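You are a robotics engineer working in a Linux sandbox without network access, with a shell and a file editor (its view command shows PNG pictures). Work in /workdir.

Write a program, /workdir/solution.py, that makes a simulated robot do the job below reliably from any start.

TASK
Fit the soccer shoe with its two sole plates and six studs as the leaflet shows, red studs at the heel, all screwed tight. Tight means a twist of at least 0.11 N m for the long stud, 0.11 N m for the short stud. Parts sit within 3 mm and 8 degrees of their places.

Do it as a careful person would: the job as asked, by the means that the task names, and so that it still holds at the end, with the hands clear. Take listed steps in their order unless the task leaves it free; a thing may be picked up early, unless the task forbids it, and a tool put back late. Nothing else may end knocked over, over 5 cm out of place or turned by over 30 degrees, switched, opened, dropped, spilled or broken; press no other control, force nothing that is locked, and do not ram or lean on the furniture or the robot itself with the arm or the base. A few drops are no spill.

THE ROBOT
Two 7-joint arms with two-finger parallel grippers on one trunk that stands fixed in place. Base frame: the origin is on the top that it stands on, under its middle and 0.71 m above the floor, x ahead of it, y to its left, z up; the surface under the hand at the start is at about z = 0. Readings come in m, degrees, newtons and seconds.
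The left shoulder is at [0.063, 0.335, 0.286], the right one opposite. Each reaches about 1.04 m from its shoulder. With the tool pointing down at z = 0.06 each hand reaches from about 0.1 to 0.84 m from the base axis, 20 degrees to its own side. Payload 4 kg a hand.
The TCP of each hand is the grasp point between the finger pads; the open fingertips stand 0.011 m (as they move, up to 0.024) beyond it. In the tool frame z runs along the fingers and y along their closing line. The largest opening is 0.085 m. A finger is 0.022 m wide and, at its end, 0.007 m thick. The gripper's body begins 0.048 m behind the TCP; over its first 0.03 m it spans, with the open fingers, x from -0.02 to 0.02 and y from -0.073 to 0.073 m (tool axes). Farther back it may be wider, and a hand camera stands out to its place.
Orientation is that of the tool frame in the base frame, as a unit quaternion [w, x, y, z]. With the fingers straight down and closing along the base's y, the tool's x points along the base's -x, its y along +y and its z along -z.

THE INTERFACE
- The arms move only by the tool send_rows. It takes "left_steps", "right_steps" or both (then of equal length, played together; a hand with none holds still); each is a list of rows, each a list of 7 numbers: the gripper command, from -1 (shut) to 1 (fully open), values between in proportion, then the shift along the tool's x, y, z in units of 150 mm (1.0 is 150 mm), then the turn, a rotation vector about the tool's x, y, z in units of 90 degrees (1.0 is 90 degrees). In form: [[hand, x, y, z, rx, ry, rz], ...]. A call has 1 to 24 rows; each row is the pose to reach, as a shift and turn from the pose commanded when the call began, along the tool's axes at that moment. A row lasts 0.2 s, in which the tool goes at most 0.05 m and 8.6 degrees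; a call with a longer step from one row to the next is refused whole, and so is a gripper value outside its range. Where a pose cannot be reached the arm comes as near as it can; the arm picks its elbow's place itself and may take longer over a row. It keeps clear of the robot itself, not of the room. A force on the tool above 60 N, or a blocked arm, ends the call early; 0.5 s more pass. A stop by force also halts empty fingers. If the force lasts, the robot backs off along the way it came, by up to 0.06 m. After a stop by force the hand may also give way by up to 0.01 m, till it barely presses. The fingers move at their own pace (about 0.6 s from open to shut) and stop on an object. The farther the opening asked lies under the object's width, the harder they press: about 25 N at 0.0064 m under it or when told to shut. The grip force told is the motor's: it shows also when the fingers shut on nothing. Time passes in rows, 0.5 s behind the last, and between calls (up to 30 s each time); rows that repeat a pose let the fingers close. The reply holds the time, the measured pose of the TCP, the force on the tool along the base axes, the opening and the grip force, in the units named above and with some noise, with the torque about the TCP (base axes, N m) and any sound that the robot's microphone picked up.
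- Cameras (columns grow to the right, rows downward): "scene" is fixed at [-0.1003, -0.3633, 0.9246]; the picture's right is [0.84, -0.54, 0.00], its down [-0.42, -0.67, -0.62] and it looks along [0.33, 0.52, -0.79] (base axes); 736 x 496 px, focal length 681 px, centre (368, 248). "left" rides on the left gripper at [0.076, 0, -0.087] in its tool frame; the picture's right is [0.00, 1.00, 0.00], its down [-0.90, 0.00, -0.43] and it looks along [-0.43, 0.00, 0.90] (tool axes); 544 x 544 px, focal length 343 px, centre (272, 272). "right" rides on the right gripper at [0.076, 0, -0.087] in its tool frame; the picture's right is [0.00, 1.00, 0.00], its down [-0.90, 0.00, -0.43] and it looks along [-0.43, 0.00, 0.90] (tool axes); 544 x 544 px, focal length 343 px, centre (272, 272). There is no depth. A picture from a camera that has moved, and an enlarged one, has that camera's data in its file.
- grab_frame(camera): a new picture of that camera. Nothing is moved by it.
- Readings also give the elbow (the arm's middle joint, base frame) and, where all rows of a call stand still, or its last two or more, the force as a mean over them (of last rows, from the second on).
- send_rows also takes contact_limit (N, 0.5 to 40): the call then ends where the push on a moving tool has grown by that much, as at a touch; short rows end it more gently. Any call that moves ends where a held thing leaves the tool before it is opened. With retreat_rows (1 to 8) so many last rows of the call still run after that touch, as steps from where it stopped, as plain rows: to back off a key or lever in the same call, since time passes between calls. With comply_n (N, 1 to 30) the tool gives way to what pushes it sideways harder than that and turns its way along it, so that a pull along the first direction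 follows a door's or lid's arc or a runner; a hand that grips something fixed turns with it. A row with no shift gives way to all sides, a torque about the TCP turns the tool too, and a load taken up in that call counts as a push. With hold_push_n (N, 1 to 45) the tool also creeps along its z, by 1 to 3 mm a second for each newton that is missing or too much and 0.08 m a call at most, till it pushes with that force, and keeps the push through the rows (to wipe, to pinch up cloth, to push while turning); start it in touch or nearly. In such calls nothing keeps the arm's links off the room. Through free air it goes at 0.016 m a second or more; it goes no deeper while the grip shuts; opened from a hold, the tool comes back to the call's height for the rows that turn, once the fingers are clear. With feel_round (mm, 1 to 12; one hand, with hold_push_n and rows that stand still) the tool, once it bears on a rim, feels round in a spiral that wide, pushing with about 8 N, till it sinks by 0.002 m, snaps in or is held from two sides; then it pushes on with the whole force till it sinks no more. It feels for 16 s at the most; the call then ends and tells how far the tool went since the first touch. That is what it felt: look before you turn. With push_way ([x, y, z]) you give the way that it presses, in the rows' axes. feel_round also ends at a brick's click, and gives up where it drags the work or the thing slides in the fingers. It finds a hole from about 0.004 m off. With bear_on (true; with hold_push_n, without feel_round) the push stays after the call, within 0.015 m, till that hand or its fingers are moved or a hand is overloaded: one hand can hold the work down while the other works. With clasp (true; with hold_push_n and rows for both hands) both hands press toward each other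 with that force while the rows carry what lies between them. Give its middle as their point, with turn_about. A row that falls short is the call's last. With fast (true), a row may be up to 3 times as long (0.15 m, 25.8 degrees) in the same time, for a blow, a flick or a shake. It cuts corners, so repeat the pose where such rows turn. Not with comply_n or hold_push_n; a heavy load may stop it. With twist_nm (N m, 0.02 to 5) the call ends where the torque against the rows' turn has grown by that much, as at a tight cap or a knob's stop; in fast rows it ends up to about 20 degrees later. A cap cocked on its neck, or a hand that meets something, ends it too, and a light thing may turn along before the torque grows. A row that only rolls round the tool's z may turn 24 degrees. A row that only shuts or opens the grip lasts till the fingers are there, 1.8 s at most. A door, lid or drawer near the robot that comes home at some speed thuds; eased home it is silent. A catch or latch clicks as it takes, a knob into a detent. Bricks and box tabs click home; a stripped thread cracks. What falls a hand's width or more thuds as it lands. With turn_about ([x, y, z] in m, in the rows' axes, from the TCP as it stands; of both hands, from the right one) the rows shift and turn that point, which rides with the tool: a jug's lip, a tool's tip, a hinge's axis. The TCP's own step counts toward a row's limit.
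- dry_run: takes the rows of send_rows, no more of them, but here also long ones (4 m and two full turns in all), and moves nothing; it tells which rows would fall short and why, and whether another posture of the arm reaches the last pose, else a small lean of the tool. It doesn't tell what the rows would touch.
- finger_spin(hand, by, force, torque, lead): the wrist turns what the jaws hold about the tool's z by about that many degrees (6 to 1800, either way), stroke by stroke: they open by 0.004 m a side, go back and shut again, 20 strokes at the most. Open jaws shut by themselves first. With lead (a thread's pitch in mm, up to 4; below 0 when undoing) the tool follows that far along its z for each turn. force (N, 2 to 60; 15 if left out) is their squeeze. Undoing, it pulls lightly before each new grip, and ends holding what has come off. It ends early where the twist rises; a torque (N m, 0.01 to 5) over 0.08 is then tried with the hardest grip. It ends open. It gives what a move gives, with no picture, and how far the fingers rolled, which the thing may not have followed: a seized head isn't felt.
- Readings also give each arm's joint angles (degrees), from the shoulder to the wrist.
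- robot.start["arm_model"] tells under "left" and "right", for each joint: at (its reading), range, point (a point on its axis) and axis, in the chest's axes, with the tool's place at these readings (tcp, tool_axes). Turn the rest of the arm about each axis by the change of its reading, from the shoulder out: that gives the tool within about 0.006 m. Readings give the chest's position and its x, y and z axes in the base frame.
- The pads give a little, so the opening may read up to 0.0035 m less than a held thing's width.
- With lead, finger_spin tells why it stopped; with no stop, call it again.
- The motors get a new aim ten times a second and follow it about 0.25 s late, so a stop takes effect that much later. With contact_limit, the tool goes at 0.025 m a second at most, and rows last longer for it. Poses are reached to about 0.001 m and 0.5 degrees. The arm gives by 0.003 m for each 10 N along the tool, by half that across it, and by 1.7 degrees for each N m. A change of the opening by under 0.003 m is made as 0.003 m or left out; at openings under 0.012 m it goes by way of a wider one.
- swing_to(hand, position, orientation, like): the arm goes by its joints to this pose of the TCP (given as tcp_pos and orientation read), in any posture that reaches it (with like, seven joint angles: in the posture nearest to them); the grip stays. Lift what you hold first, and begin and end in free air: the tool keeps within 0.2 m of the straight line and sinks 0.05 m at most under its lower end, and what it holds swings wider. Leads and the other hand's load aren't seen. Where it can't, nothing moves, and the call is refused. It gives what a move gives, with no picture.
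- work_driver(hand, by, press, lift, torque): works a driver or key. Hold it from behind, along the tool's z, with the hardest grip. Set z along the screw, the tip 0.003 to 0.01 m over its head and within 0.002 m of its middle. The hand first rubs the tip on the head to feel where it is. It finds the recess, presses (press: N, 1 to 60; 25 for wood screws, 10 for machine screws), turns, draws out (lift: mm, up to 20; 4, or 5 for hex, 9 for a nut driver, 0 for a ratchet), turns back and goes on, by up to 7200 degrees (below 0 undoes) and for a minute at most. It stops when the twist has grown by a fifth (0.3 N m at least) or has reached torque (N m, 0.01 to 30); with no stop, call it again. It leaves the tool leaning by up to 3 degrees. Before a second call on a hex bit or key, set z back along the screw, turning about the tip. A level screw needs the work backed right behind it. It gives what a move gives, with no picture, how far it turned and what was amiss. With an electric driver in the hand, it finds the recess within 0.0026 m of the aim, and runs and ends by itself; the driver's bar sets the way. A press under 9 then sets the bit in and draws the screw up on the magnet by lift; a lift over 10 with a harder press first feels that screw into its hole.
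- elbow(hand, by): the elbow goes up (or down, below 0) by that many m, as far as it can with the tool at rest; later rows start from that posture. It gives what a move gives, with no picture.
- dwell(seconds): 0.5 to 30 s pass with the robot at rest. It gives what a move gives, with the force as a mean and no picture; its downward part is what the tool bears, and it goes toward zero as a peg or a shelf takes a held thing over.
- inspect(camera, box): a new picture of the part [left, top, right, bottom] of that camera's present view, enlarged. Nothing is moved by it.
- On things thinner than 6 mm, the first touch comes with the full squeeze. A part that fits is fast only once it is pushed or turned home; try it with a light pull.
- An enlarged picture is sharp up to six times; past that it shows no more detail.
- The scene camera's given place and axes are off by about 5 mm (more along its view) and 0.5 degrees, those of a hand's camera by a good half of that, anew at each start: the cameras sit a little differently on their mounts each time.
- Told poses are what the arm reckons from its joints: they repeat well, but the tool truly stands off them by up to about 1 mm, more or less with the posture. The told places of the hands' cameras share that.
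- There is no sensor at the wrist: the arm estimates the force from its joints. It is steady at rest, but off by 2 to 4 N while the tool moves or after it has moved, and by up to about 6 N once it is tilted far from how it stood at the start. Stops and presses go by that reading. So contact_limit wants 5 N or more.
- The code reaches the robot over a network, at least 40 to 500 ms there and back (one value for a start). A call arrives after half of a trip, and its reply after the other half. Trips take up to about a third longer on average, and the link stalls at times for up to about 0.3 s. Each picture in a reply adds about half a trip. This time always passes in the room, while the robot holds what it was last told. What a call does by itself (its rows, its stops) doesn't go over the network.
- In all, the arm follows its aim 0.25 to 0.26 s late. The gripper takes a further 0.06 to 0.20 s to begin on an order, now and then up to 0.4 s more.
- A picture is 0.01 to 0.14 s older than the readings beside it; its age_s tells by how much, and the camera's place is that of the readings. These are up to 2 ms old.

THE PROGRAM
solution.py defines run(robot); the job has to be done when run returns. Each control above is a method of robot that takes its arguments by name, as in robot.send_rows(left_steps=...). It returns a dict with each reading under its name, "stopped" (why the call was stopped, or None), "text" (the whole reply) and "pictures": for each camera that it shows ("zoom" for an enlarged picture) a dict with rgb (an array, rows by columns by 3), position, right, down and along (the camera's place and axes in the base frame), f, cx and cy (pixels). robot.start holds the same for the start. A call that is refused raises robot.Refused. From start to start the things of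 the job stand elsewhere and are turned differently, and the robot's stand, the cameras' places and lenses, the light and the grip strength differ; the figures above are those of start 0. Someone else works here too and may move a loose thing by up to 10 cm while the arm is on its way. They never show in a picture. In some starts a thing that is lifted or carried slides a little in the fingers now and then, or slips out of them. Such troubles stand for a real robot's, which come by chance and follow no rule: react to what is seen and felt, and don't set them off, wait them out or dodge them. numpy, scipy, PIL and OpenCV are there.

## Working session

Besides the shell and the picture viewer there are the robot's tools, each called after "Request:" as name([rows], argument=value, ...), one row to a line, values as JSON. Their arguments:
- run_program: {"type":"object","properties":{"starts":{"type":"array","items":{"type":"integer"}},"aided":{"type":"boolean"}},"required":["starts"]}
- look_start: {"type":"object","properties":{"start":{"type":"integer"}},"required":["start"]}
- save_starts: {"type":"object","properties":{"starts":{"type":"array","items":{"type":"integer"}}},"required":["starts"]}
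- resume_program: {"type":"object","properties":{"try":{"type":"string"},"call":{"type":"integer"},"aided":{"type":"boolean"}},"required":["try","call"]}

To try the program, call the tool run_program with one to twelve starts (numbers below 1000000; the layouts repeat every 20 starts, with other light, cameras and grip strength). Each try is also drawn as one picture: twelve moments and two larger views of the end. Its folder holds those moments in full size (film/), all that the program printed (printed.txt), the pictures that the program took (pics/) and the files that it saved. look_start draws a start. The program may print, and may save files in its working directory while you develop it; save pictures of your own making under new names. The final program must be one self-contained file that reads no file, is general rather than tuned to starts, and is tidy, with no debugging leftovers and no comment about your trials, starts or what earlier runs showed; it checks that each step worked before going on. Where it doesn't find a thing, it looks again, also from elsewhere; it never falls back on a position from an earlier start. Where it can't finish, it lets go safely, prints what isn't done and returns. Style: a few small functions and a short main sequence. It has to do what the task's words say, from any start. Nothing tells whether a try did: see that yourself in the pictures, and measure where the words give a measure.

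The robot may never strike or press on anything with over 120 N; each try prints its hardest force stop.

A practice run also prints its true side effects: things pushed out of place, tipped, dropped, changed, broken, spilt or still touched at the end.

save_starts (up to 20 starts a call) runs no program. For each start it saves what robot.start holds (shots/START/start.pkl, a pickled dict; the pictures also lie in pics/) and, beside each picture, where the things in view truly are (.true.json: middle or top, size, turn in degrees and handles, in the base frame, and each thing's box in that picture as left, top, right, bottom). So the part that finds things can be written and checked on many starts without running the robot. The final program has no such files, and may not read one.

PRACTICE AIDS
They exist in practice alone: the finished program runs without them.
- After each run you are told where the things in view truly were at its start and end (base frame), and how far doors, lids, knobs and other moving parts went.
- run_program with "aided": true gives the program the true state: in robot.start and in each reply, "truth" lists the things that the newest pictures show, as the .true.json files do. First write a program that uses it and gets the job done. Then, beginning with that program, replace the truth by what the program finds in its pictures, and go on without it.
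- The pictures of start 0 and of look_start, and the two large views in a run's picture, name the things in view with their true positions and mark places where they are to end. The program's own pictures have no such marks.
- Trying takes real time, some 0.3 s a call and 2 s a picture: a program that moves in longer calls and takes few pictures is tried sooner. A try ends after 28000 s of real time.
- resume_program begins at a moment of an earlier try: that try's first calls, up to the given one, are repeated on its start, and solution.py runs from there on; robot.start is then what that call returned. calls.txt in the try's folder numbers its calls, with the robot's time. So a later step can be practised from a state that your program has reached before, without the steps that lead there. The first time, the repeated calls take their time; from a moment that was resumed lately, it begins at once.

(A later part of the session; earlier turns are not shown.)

View /workdir/w/sc0.png

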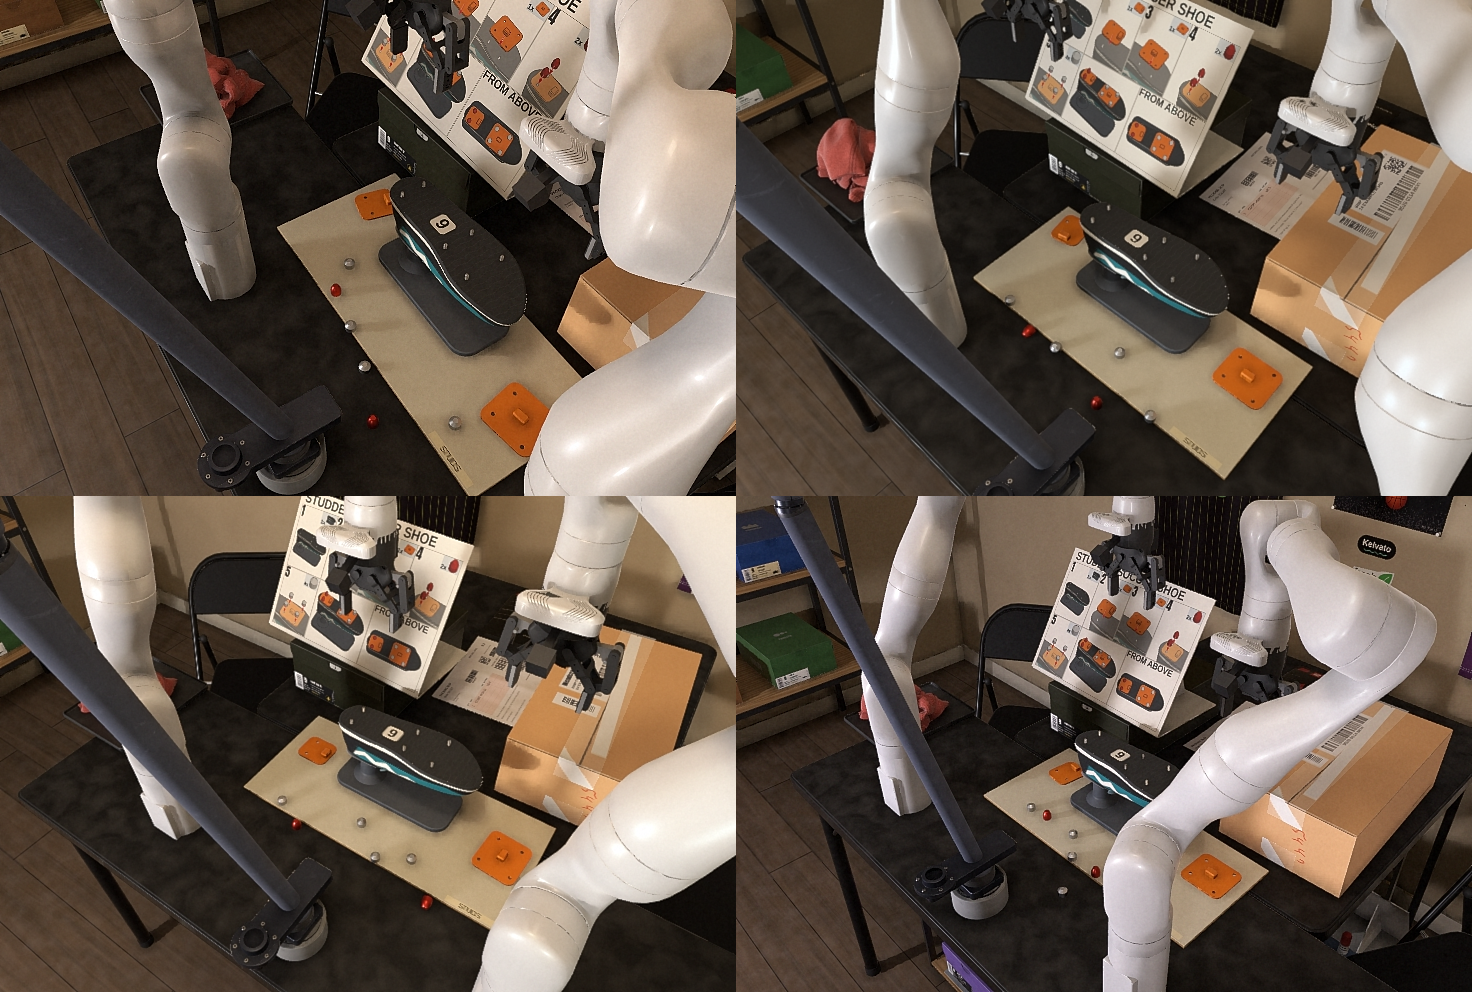

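View /workdir/w/sc1.png

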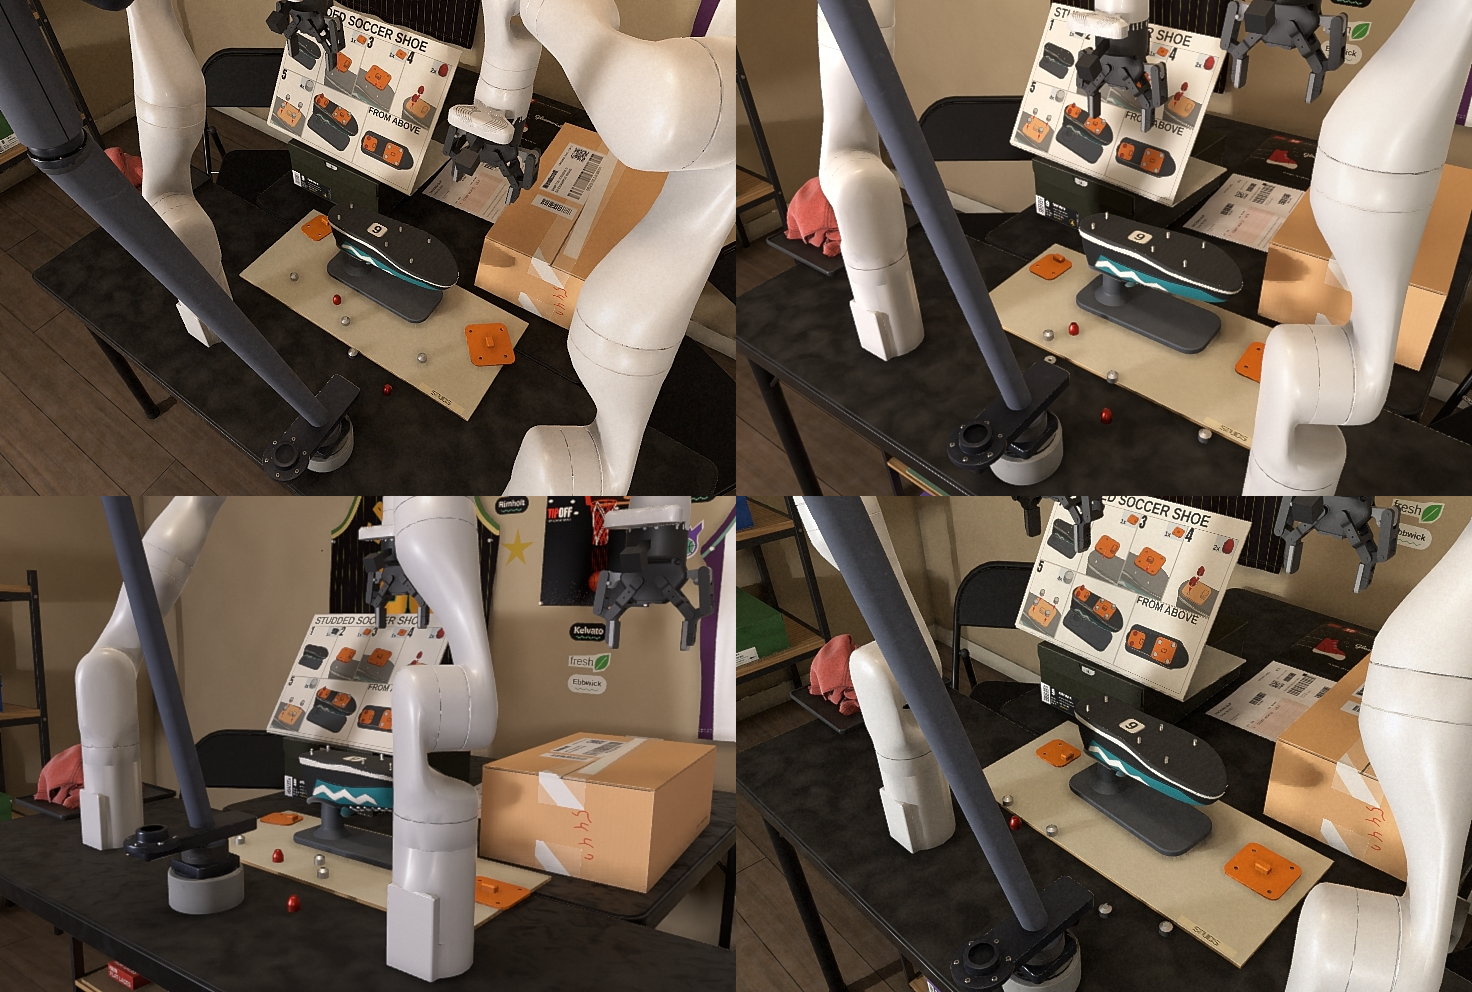

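View /workdir/w/sc2.png

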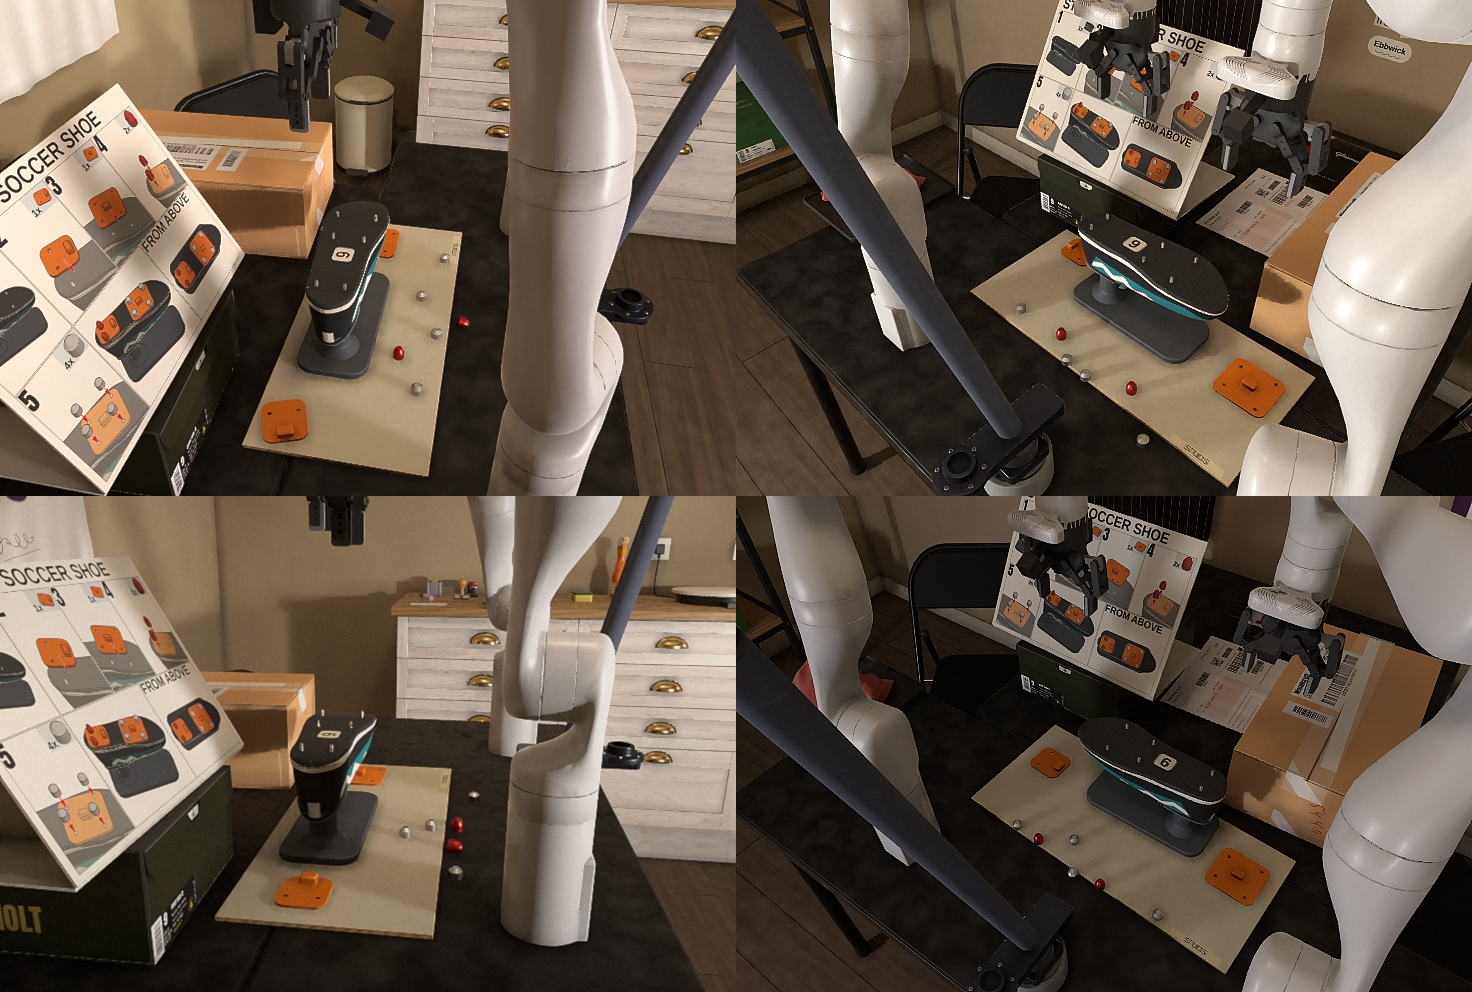

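Request:
look_start(start=11)

```text
clock: 0.0
left_tcp_pos: [0.4037, 0.2194, 0.3669]
left_orientation: [0.0, 0.0, 1.0, 0.0]
left_ft_force: [0.0, 0.0, 0.0]
left_wrist_torque: [0.0, 0.0, 0.0]
left_gripper_width: 0.0852
left_gripper_force: 0.0
left_joint angles: [-9.6, 8.5, -32.1, 87.6, 4.5, 85.2, 157.4]
left_elbow: [0.117, 0.346, 0.702]
right_tcp_pos: [0.439, -0.1365, 0.351]
right_orientation: [0.0, 0.0, 1.0, 0.0]
right_ft_force: [0.0, 0.0, 0.0]
right_wrist_torque: [0.0, 0.0, 0.0]
right_gripper_width: 0.0852
right_gripper_force: 0.1
right_joint angles: [2.7, 18.9, -35.0, 79.1, 10.7, 85.3, 142.9]
right_elbow: [0.1931, -0.33, 0.685]
chest position: [0.0001, -0.0002, 0.2858]
chest axes: [[1.0, -0.0002, 0.0], [0.0002, 1.0, 0.0], [0.0, 0.0, 1.0]]
pictures: runs/002_start11/pics/000_scene.png, runs/002_start11/pics/000_right.png, runs/002_start11/pics/000_left.png
```

```bash
cd /workdir; cat > w/base.py <<'E'
import numpy as np, cv2, pickle
from scipy.spatial.transform import Rotation as Rot
DOWN = np.array([[-1.,0,0],[0,1,0],[0,0,-1]])
def Rz(d): return Rot.from_euler('z',d,degrees=True).as_matrix()
def Ry(d): return Rot.from_euler('y',d,degrees=True).as_matrix()
def Rx(d): return Rot.from_euler('x',d,degrees=True).as_matrix()
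def down(yaw=0,pitch=0): return Rz(yaw)@Ry(pitch)@DOWN
class Arm:
    def __init__(s,robot,side,shared):
        s.r=robot; s.side=side; s.sh=shared; s.g=1.0
    def get(s,k): return np.array(s.sh['last'][s.side+'_'+k])
    @property
    def p(s): return s.get('tcp_pos')
    @property
    def R(s):
        q=s.get('orientation'); return Rot.from_quat([q[1],q[2],q[3],q[0]]).as_matrix()
    def send(s,rows,**kw):
        r=s.r.send_rows(**{s.side+'_steps':[[float(v) for v in x] for x in rows]},**kw); s.sh['last']=r; return r
    def call(s,name,**kw):
        r=getattr(s.r,name)(**kw)
        if s.side+'_tcp_pos' in r: s.sh['last']=r
        return r
    def move(s,p,R=None,g=None,step=0.04,**kw):
        if g is not None: s.g=g
        R=s.R if R is None else R
        while True:
            d=s.R.T@(np.array(p)-s.p); w=Rot.from_matrix(s.R.T@R).as_rotvec(degrees=True)
            n=int(max(1,np.ceil(np.linalg.norm(d)/step),np.ceil(np.linalg.norm(w)/8)))
            rows=[[s.g,*(d*k/n/0.15),*(w*k/n/90)] for k in range(1,min(n,24)+1)]
            r=s.send(rows,**kw)
            if n<=24 or r['stopped']: return r
    def grip(s,g):
        s.g=g; return s.send([[g,0,0,0,0,0,0]])
    def pic(s): return s.r.grab_frame(camera=s.side)['pictures'][s.side]
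    def zoom(s,box): return s.r.inspect(camera=s.side,box=[int(b) for b in box])['pictures']['zoom']
def proj(c,P):
    d=np.asarray(P)-c['position']; z=d@c['along']
    return np.stack([c['cx']+c['f']*(d@c['right'])/z,c['cy']+c['f']*(d@c['down'])/z],-1)
def arms(robot):
    sh={'last':robot.start}; return Arm(robot,'left',sh),Arm(robot,'right',sh)
E
cat w/base.py > solution.py; cat >> solution.py <<'E'
import time
def run(robot):
    L,R=arms(robot)
    print(robot.start.get('truth'))
    t=time.time()
    r=L.move([0.36,0.35,0.42],down(0,-35)); print(r['text'], r.keys(), r['pictures'].keys(), time.time()-t)
    t=time.time();c=L.pic();print(time.time()-t)
    for box in [(100,60,272,232),(272,60,444,232),(100,200,272,372),(272,200,444,372)]:
        t=time.time();z=L.zoom(box);print(time.time()-t,{k:(v if k!='rgb' else v.shape) for k,v in z.items()})
    r=L.move([0.36,0.33,0.35],down()); 
    r=L.move([0.353,0.33,0.15],down()); print(r['text'])
    c=L.pic(); u=proj(c,[0.353,0.33,0.013]); L.zoom([*(u-70),*(u+70)])
    r=L.move([0.36,0.33,0.3],down()); 
    r=R.move([0.32,-0.126,0.3],down());r=R.move([0.32,-0.126,0.15],down()); 
    c=R.pic(); u=proj(c,[0.305,-0.126,0.013]); R.zoom([*(u-90),*(u+90)])
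    r=R.move([0.32,-0.126,0.3],down());r=R.move([0.37,0.05,0.25],down()); print(r['text'])
    c=R.pic(); u=proj(c,[0.32,0.02,0.16]); R.zoom([*(u-45),*(u+45)])
    r=R.move([0.37,0.05,0.35],down());r=R.move([0.37,-0.2,0.35],down())
    r=L.move([0.2,0.2,0.3],down()); print(r['text']);r=L.move([0.2,0.2,0.08],down()); print(r['text'])
    c=L.pic()
    for P in ([0.194,0.204,0.016],[0.241,0.239,0.013]):
        u=proj(c,P); L.zoom([*(u-45),*(u+45)])
    r=L.move([0.2,0.2,0.3],down())
E
```

```text
(no output)
```

Request:
run_program(starts=[0], aided=true)

```text
start 0: the program ran to its end; ended at 35 s after 27 calls; force stops 0; side effects: none; picture: runs/003_start0/film.png
truly, at the start (base frame, m): heel plate middle [0.353, 0.33, 0.013], turned -14.0 degrees; clamped soccer shoe middle [0.342, 0.1, 0.086], turned -90.0 degrees; forefoot plate middle [0.305, -0.126, 0.013], turned -81.0 degrees; long stud middle [0.194, 0.204, 0.016], turned -115.0 degrees; long stud middle [0.125, -0.017, 0.01], turned 16.0 degrees; short stud middle [0.241, 0.239, 0.013], turned 10.0 degrees; short stud middle [0.179, 0.133, 0.013], turned -53.0 degrees; short stud middle [0.161, 0.063, 0.007], turned 4.0 degrees; short stud middle [0.221, -0.083, 0.013], turned -177.0 degrees; front short carton flap middle [0.525, -0.171, 0.145], turned to -0.0 degrees (shut 0.0, open 160.0); stud leaflet middle [0.561, 0.347, 0.264], turned -89.0 degrees; left long carton flap middle [0.678, -0.097, 0.15], turned to 0.0 degrees (shut 0.0, open 160.0); cream work board middle [0.302, 0.1, 0.003], turned -90.0 degrees; packing tape middle [0.681, -0.163, 0.147], its own corners [[0.457, -0.138, 0.106], [0.461, -0.21, 0.106], [0.905, -0.189, 0.106], [0.901, -0.117,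 0.106]], 90% lying open; Tempo Run packing slip middle [0.693, -0.163, 0.126], its own corners [[0.556, -0.274, 0.126], [0.835, -0.267, 0.127], [0.83, -0.051, 0.127], [0.551, -0.059, 0.126]], 100% lying open; right long carton flap middle [0.684, -0.23, 0.15], turned to 0.0 degrees (shut 0.0, open 160.0)
truly, at the end (base frame, m): heel plate middle [0.353, 0.33, 0.013], turned -14.0 degrees; clamped soccer shoe middle [0.342, 0.1, 0.086], turned -90.0 degrees; forefoot plate middle [0.305, -0.126, 0.013], turned -81.0 degrees; long stud middle [0.194, 0.204, 0.016], turned -115.0 degrees; long stud middle [0.125, -0.017, 0.01], turned 16.0 degrees; short stud middle [0.241, 0.239, 0.013], turned 10.0 degrees; short stud middle [0.179, 0.133, 0.013], turned -53.0 degrees; short stud middle [0.161, 0.063, 0.007], turned 4.0 degrees; short stud middle [0.221, -0.083, 0.013], turned -177.0 degrees; front short carton flap middle [0.525, -0.171, 0.145], turned to -0.0 degrees (shut 0.0, open 160.0); cream work board middle [0.302, 0.1, 0.003], turned -90.0 degrees; packing tape middle [0.681, -0.163, 0.147], its own corners [[0.457, -0.138, 0.106], [0.461, -0.21, 0.106], [0.905, -0.189, 0.106], [0.901, -0.117, 0.106]], 90% lying open; right long carton flap middle [0.684, -0.23, 0.15], turned to 0.0 degrees (shut 0.0, open 160.0); left long carton flap middle [0.678, -0.097, 0.15], turned to 0.0 degrees (shut 0.0, open 160.0); stud leaflet middle [0.561, 0.347, 0.264], turned -89.0 degrees; Tempo Run packing slip middle [0.693, -0.163, 0.126], its own corners [[0.556, -0.274, 0.126], [0.835, -0.267, 0.127], [0.83, -0.051, 0.127], [0.551, -0.059, 0.126]], 100% lying open
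truly, parts that move: front short carton flap turns from 0 (shut) to 160 (open) degrees: -0 at the start, -0 to -0 on the way, -0 at the end; left long carton flap turns from 0 (shut) to 160 (open) degrees: 0 at the start, 0 to 0 on the way, 0 at the end; right long carton flap turns from 0 (shut) to 160 (open) degrees: 0 at the start, 0 to 0 on the way, 0 at the end; shoe box lid turns from 0 (shut) to 165 (open) degrees: -0 at the start, -0 to -0 on the way, -0 at the end
 [0.3601, 0.3304, 0.3]
left_orientation: [0.001, 0.0, 1.0, 0.0]
left_ft_force: [-0.4, 1.0, 0.5]
left_wrist_torque: [-0.13, -0.13, -0.1]
left_gripper_width: 0.0853
left_gripper_force: 0.1
left_joint angles: [95.7, -19.2, 77.3, 109.5, 19.4, 75.6, 155.9]
left_elbow: [0.0831, 0.461, 0.6849]
right_tcp_pos: [0.3696, 0.0491, 0.2498]
right_orientation: [-0.001, 0.001, 1.0, -0.002]
right_ft_force: [-1.2, 1.0, -0.7]
right_wrist_torque: [-0.16, -0.2, -0.16]
right_gripper_width: 0.0853
right_gripper_force: 0.1
right_joint angles: [43.5, 28.0, -11.4, 81.0, 5.6, 71.8, 124.6]
right_elbow: [0.206, -0.199, 0.6579]
right joints allow a turn about the tool's z of: [360.0, -90.0]
chest position: [-0.0, -0.0, 0.2859]
chest axes: [[1.0, 0.0, 0.0], [0.0, 1.0, 0.0], [0.0, 0.0, 1.0]]
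clock: 28.2
left_tcp_pos: [0.1998, 0.1997, 0.2999]
left_orientation: [-0.001, -0.002, 1.0, 0.002]
left_ft_force: [-0.9, 1.1, -0.4]
left_wrist_torque: [-0.07, -0.13, -0.01]
left_gripper_width: 0.0853
left_gripper_force: 0.0
left_joint angles: [84.8, -19.4, 28.3, 121.3, 9.4, 76.3, 119.7]
left_elbow: [0.054, 0.4669, 0.684]
right_tcp_pos: [0.3692, -0.1998, 0.3485]
right_orientation: [0.0, 0.0, 1.0, 0.0]
right_ft_force: [0.0, 1.9, -0.2]
right_wrist_torque: [-0.26, 0.06, -0.18]
right_gripper_width: 0.0853
right_gripper_force: 0.1
right_joint angles: [18.4, 3.5, -4.5, 95.2, 0.2, 81.3, 157.1]
right_elbow: [0.086, -0.3269, 0.706]
left joints allow a turn about the tool's z of: [130.0, -360.0]
chest position: [-0.0, -0.0, 0.2859]
chest axes: [[1.0, 0.0, 0.0], [0.0, 1.0, 0.0], [0.0, 0.0, 1.0]]
clock: 31.4
left_tcp_pos: [0.2004, 0.1992, 0.1261]
left_orientation: [0.003, -0.001, 1.0, 0.0]
left_ft_force: [-0.8, 1.2, 0.0]
left_wrist_torque: [-0.06, -0.14, 0.0]
left_gripper_width: 0.0853
left_gripper_force: 0.2
left_joint angles: [40.7, 4.1, -2.3, 145.0, 0.7, 30.6, 136.2]
left_elbow: [0.086, 0.314, 0.7059]
left hand out of reach, approached as far as the arm can: row 5 (row 5: joint 4 at its end (1 is at the shoulder); short by 0.009 m and 0.0 degrees)
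right_tcp_pos: [0.3692, -0.1997, 0.3485]
right_orientation: [0.0, 0.0, 1.0, 0.001]
right_ft_force: [0.1, 1.9, -0.2]
right_wrist_torque: [-0.26, 0.07, -0.17]
right_gripper_width: 0.0853
right_gripper_force: 0.0
right_joint angles: [18.4, 3.5, -4.5, 95.3, 0.2, 81.2, 157.1]
right_elbow: [0.086, -0.3269, 0.706]
left joints allow a turn about the tool's z of: [40.0, -310.0]
chest position: [-0.0, -0.0, 0.2859]
chest axes: [[1.0, 0.0, 0.0], [0.0, 1.0, 0.0], [0.0, 0.0, 1.0]]
```

```bash
cd /workdir; ls -R runs/003_start0; head -c 5000 runs/003_start0/printed.txt; cat runs/003_start0/calls.txt | cut -c1-200
```

```text
runs/003_start0:
calls.txt
film
film.png
pics
printed.txt
solution.py

runs/003_start0/film:
00_0s.png
01_7s.png
02_7s.png
03_12s.png
04_12s.png
05_18s.png
06_18s.png
07_24s.png
08_24s.png
09_31s.png
10_31s.png
11_35s.png

runs/003_start0/pics:
000_left.json
000_left.png
000_right.json
000_right.png
000_scene.json
000_scene.png
002_left.json
002_left.png
003_zoom.json
003_zoom.png
004_zoom.json
004_zoom.png
005_zoom.json
005_zoom.png
006_zoom.json
006_zoom.png
010_left.json
010_left.png
011_zoom.json
011_zoom.png
016_right.json
016_right.png
017_zoom.json
017_zoom.png
021_right.json
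021_right.png
022_zoom.json
022_zoom.png
029_left.json
029_left.png
030_zoom.json
030_zoom.png
031_zoom.json
031_zoom.png
[{'name': 'heel plate', 'centre': [0.353, 0.33, 0.013], 'size': [0.07, 0.062, 0.014], 'yaw': -14.0, 'tilt': 0, 'foot_top_z': [0.006, 0.02]}, {'name': 'clamped soccer shoe', 'centre': [0.342, 0.1, 0.086], 'size': [0.295, 0.11, 0.16], 'yaw': -90.0, 'tilt': 0, 'foot_top_z': [0.006, 0.166]}, {'name': 'forefoot plate', 'centre': [0.305, -0.126, 0.013], 'size': [0.092, 0.084, 0.014], 'yaw': -81.0, 'tilt': 0, 'foot_top_z': [0.006, 0.02]}, {'name': 'long stud', 'centre': [0.194, 0.204, 0.016], 'size': [0.018, 0.018, 0.019], 'yaw': -115.0, 'tilt': 0, 'foot_top_z': [0.006, 0.025]}, {'name': 'long stud', 'centre': [0.125, -0.017, 0.01], 'size': [0.018, 0.018, 0.019], 'yaw': 16.0, 'tilt': 0, 'foot_top_z': [0.0, 0.019]}, {'name': 'short stud', 'centre': [0.241, 0.239, 0.013], 'size': [0.018, 0.018, 0.014], 'yaw': 10.0, 'tilt': 0, 'foot_top_z': [0.006, 0.02]}, {'name': 'short stud', 'centre': [0.179, 0.133, 0.013], 'size': [0.018, 0.018, 0.014], 'yaw': -53.0, 'tilt': 0, 'foot_top_z': [0.006, 0.02]}, {'name': 'short stud', 'centre': [0.161, 0.063, 0.007], 'size': [0.018, 0.018, 0.014], 'yaw': 4.0, 'tilt': 0, 'foot_top_z': [0.0, 0.014]}, {'name': 'short stud', 'centre': [0.221, -0.083, 0.013], 'size': [0.018, 0.018, 0.014], 'yaw': -177.0, 'tilt': 0, 'foot_top_z': [0.006, 0.02]}, {'name': 'front short carton flap', 'centre': [0.525, -0.171, 0.145], 'handles': [[0.587, -0.168, 0.145]], 'moves': 'turns', 'axis': [0.05, -1.0, 0.0], 'pivot': [0.461, -0.174, 0.145], 'now': -0.0, 'shut_open': [0.0, 160.0]}, {'name': 'stud leaflet', 'centre': [0.561, 0.347, 0.264], 'size': [0.42, 0.193, 0.265], 'yaw': -89.0, 'tilt': 0, 'foot_top_z': [0.131, 0.396]}, {'name': 'left long carton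 flap', 'centre': [0.678, -0.097, 0.15], 'handles': [[0.463, -0.168, 0.15]], 'moves': 'turns', 'axis': [-1.0, -0.05, 0.0], 'pivot': [0.675, -0.034, 0.15], 'now': 0.0, 'shut_open': [0.0, 160.0]}, {'name': 'cream work board', 'centre': [0.302, 0.1, 0.003], 'size': [0.56, 0.25, 0.006], 'yaw': -90.0, 'tilt': 0, 'foot_top_z': [0.0, 0.006]}, {'name': 'packing tape', 'centre': [0.681, -0.163, 0.147], 'corners': [[0.905, -0.189, 0.152], [0.901, -0.117, 0.106], [0.457, -0.138, 0.152], [0.461, -0.21, 0.106]], 'top_z': 0.152, 'own_corners': [[0.457, -0.138, 0.106], [0.461, -0.21, 0.106], [0.905, -0.189, 0.106], [0.901, -0.117, 0.106]], 'lies_open': 0.9}, {'name': 'Tempo Run packing slip', 'centre': [0.693, -0.163, 0.126], 'corners': [[0.835, -0.267, 0.127], [0.83, -0.051, 0.127], [0.551, -0.059, 0.126], [0.556, -0.274, 0.126]], 'top_z': 0.127, 'own_corners': [[0.556, -0.274, 0.126], [0.835, -0.267, 0.127], [0.83, -0.051, 0.127], [0.551, -0.059, 0.126]], 'lies_open': 1.0}, {'name': 'right long carton flap', 'centre': [0.684, -0.23, 0.15], 'handles': [[0.464, -0.18, 0.15]], 'moves': 'turns', 'axis': [1.0, 0.05, 0.0], 'pivot': [0.687, -0.293, 0.15], 'now': 0.0, 'shut_open': [0.0, 160.0]}]
clock: 1.7
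left_tcp_pos: [0.3603, 0.3503, 0.4204]
left_orientation: [0.299, 0.001, 0.954, 0.0]
left_ft_force: [-0.6, 0.0, -0.4]
left_wrist_torque: [-0.1, -0.14, -0.12]
left_gripper_width: 0.0853
left_gripper_force: 0.0
left_joint angles: [32.0, -30.2, 16.9, 114.8, 19.2, 61.0, 161.0]
left_elbow: [-0.1151, 0.4459, 0.65]
right_tcp_pos: [0.3736, -0.0449, 0.317]
right_orientation: [0.0, 0.0, 1.0, 0.001]
right_ft_force: [0.0, 0.0, 0.0]
right_wrist_torque: [0.0, 0.0, 0.0]
right_gripper_width: 0.0853
right_gripper_force: 0.0
right_joint angles: [35.8, 16.3, -8.5, 85.5, 2.4, 78.3, 135.5]
right_elbow: [0.1581, -0.266, 0.6902]
left joints allow a turn about the tool's z of: [70.0, -360.0]
chest position: [-0.0, -0.0, 0.2859]
chest axes: [[1.0, 0.0, 0.0], [0.0, 1.0, 0.0], [0.0, 0.0, 1.0]] dict_keys(['stopped', 'text', 'clock', 'left_tcp_pos', 'left_orientation', 'left_ft_force', 'left_wrist_torque', 'left_gripper_width', 'left_gripper_force', 'left_joint angles', 'left_elbow', 'right_tcp_pos', 'right_orientation', 'right_ft_force', 'right_wrist_torque', 'right_gripper_width', 'right_gripper_force', 'right_joint angles', 'right_elbow', "left joints allow a turn about the tool's z of", 'chest position', 'chest axes', 'truth', 'pictures']) dict_keys([]) 1.3814396858215332
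0.9534742832183838
0.7973411083221436 {'position': array([0.2474, 0.3492, 0.4482]), 'right': array([-0.0024,  1.    ,  0.0029]), 'down': array([ 0.4948, -0.0014,  0.869 ]), 'along': array([ 0.869 ,  0.0036, -0.4948]), 'f': 1084.5, 'cx': 544.0, 'cy': 670.5, 'age_s': 0.031, 'rgb': (544, 544, 3)}
0.698185920715332 {'position': array([0.2474, 0.3492, 0.4482]), 'right': array([-0.0024,  1.    ,  0.0028]), 'down': array([ 0.4948, -0.0013,  0.869 ]), 'along': array([ 0.869 ,  0.0036, -0.4948]), 'f': 1084.5, 'cx': 0.0, 'cy': 670.5, 'age_s': 0.036, 'rgb': (544, 544, 3)}
0.6158981323242188 {'position': array([0.2474, 0.3492, 0.4483]), 'right': array([-0.0024,  1.    ,  0.0028]), 'down': array([ 0.4947, -0.0012,  0.8691]), 'along': array([ 0.8691,  0.0035, -0.4947]), 'f': 1084.5, 'cx': 544.0, 'cy': 227.7, 'age_s': 0.045, 'rgb': (544, 544, 3)}
0.601 1.7 s send_rows
2 2.1 s grab_frame
3 2.8 s inspect
4 3.3 s inspect
5 3.9 s inspect
6 4.4 s inspect
7 6.7 s send_rows
8 9.1 s send_rows
9 9.4 s grab_frame
10 9.9 s inspect
11 11.8 s send_rows
12 13.2 s send_rows
13 14.9 s send_rows
14 15.3 s grab_frame
15 15.8 s inspect
16 17.7 s send_rows
17 20.3 s send_rows
18 20.7 s grab_frame
19 21.2 s inspect
20 23.6 s send_rows
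21 25.9 s send_rows
22 28.2 s send_rows
23 31.4 s send_rows
24 31.8 s grab_frame
25 32.4 s inspect
26 32.9 s inspect
27 35.0 s send_rows
```

View /workdir/runs/003_start0/film.png

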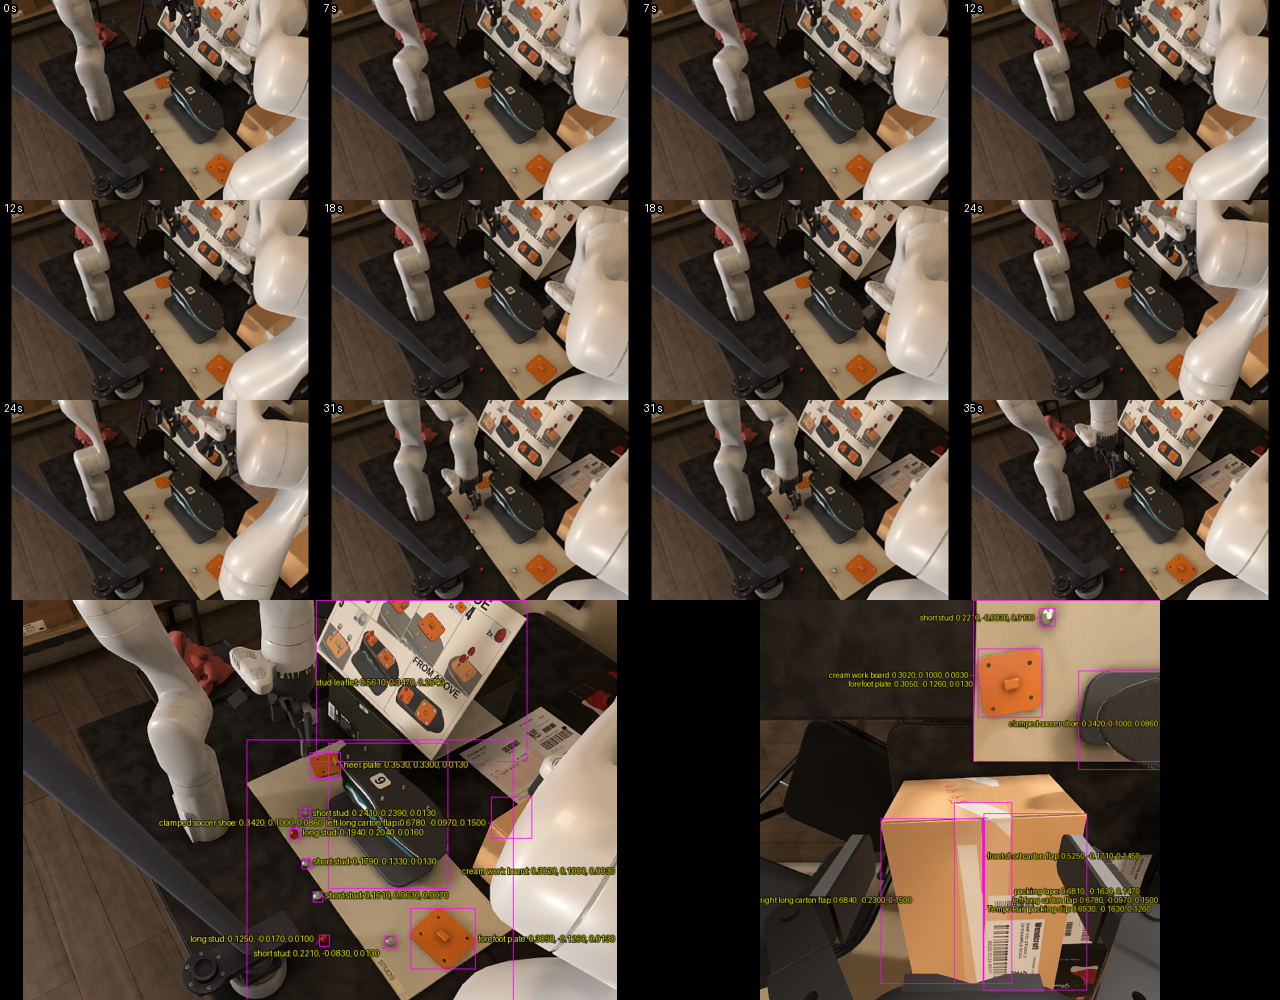

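```bash
cd /workdir/runs/003_start0/pics; python -c "
import cv2,numpy as np
r=lambda n:cv2.imread(n)
a=np.vstack([np.hstack([r('003_zoom.png'),r('004_zoom.png')]),np.hstack([r('005_zoom.png'),r('006_zoom.png')])])[::-1,::-1]
cv2.imwrite('/workdir/w/a.png',np.hstack([a,np.vstack([r('002_left.png')[::-1,::-1],r('010_left.png')])]))
cv2.imwrite('/workdir/w/b.png',np.vstack([np.hstack([r('011_zoom.png'),r('017_zoom.png'),r('022_zoom.png')]),np.hstack([r('021_right.png'),r('030_zoom.png'),r('031_zoom.png')])]))
"
```

```text
(no output)
```

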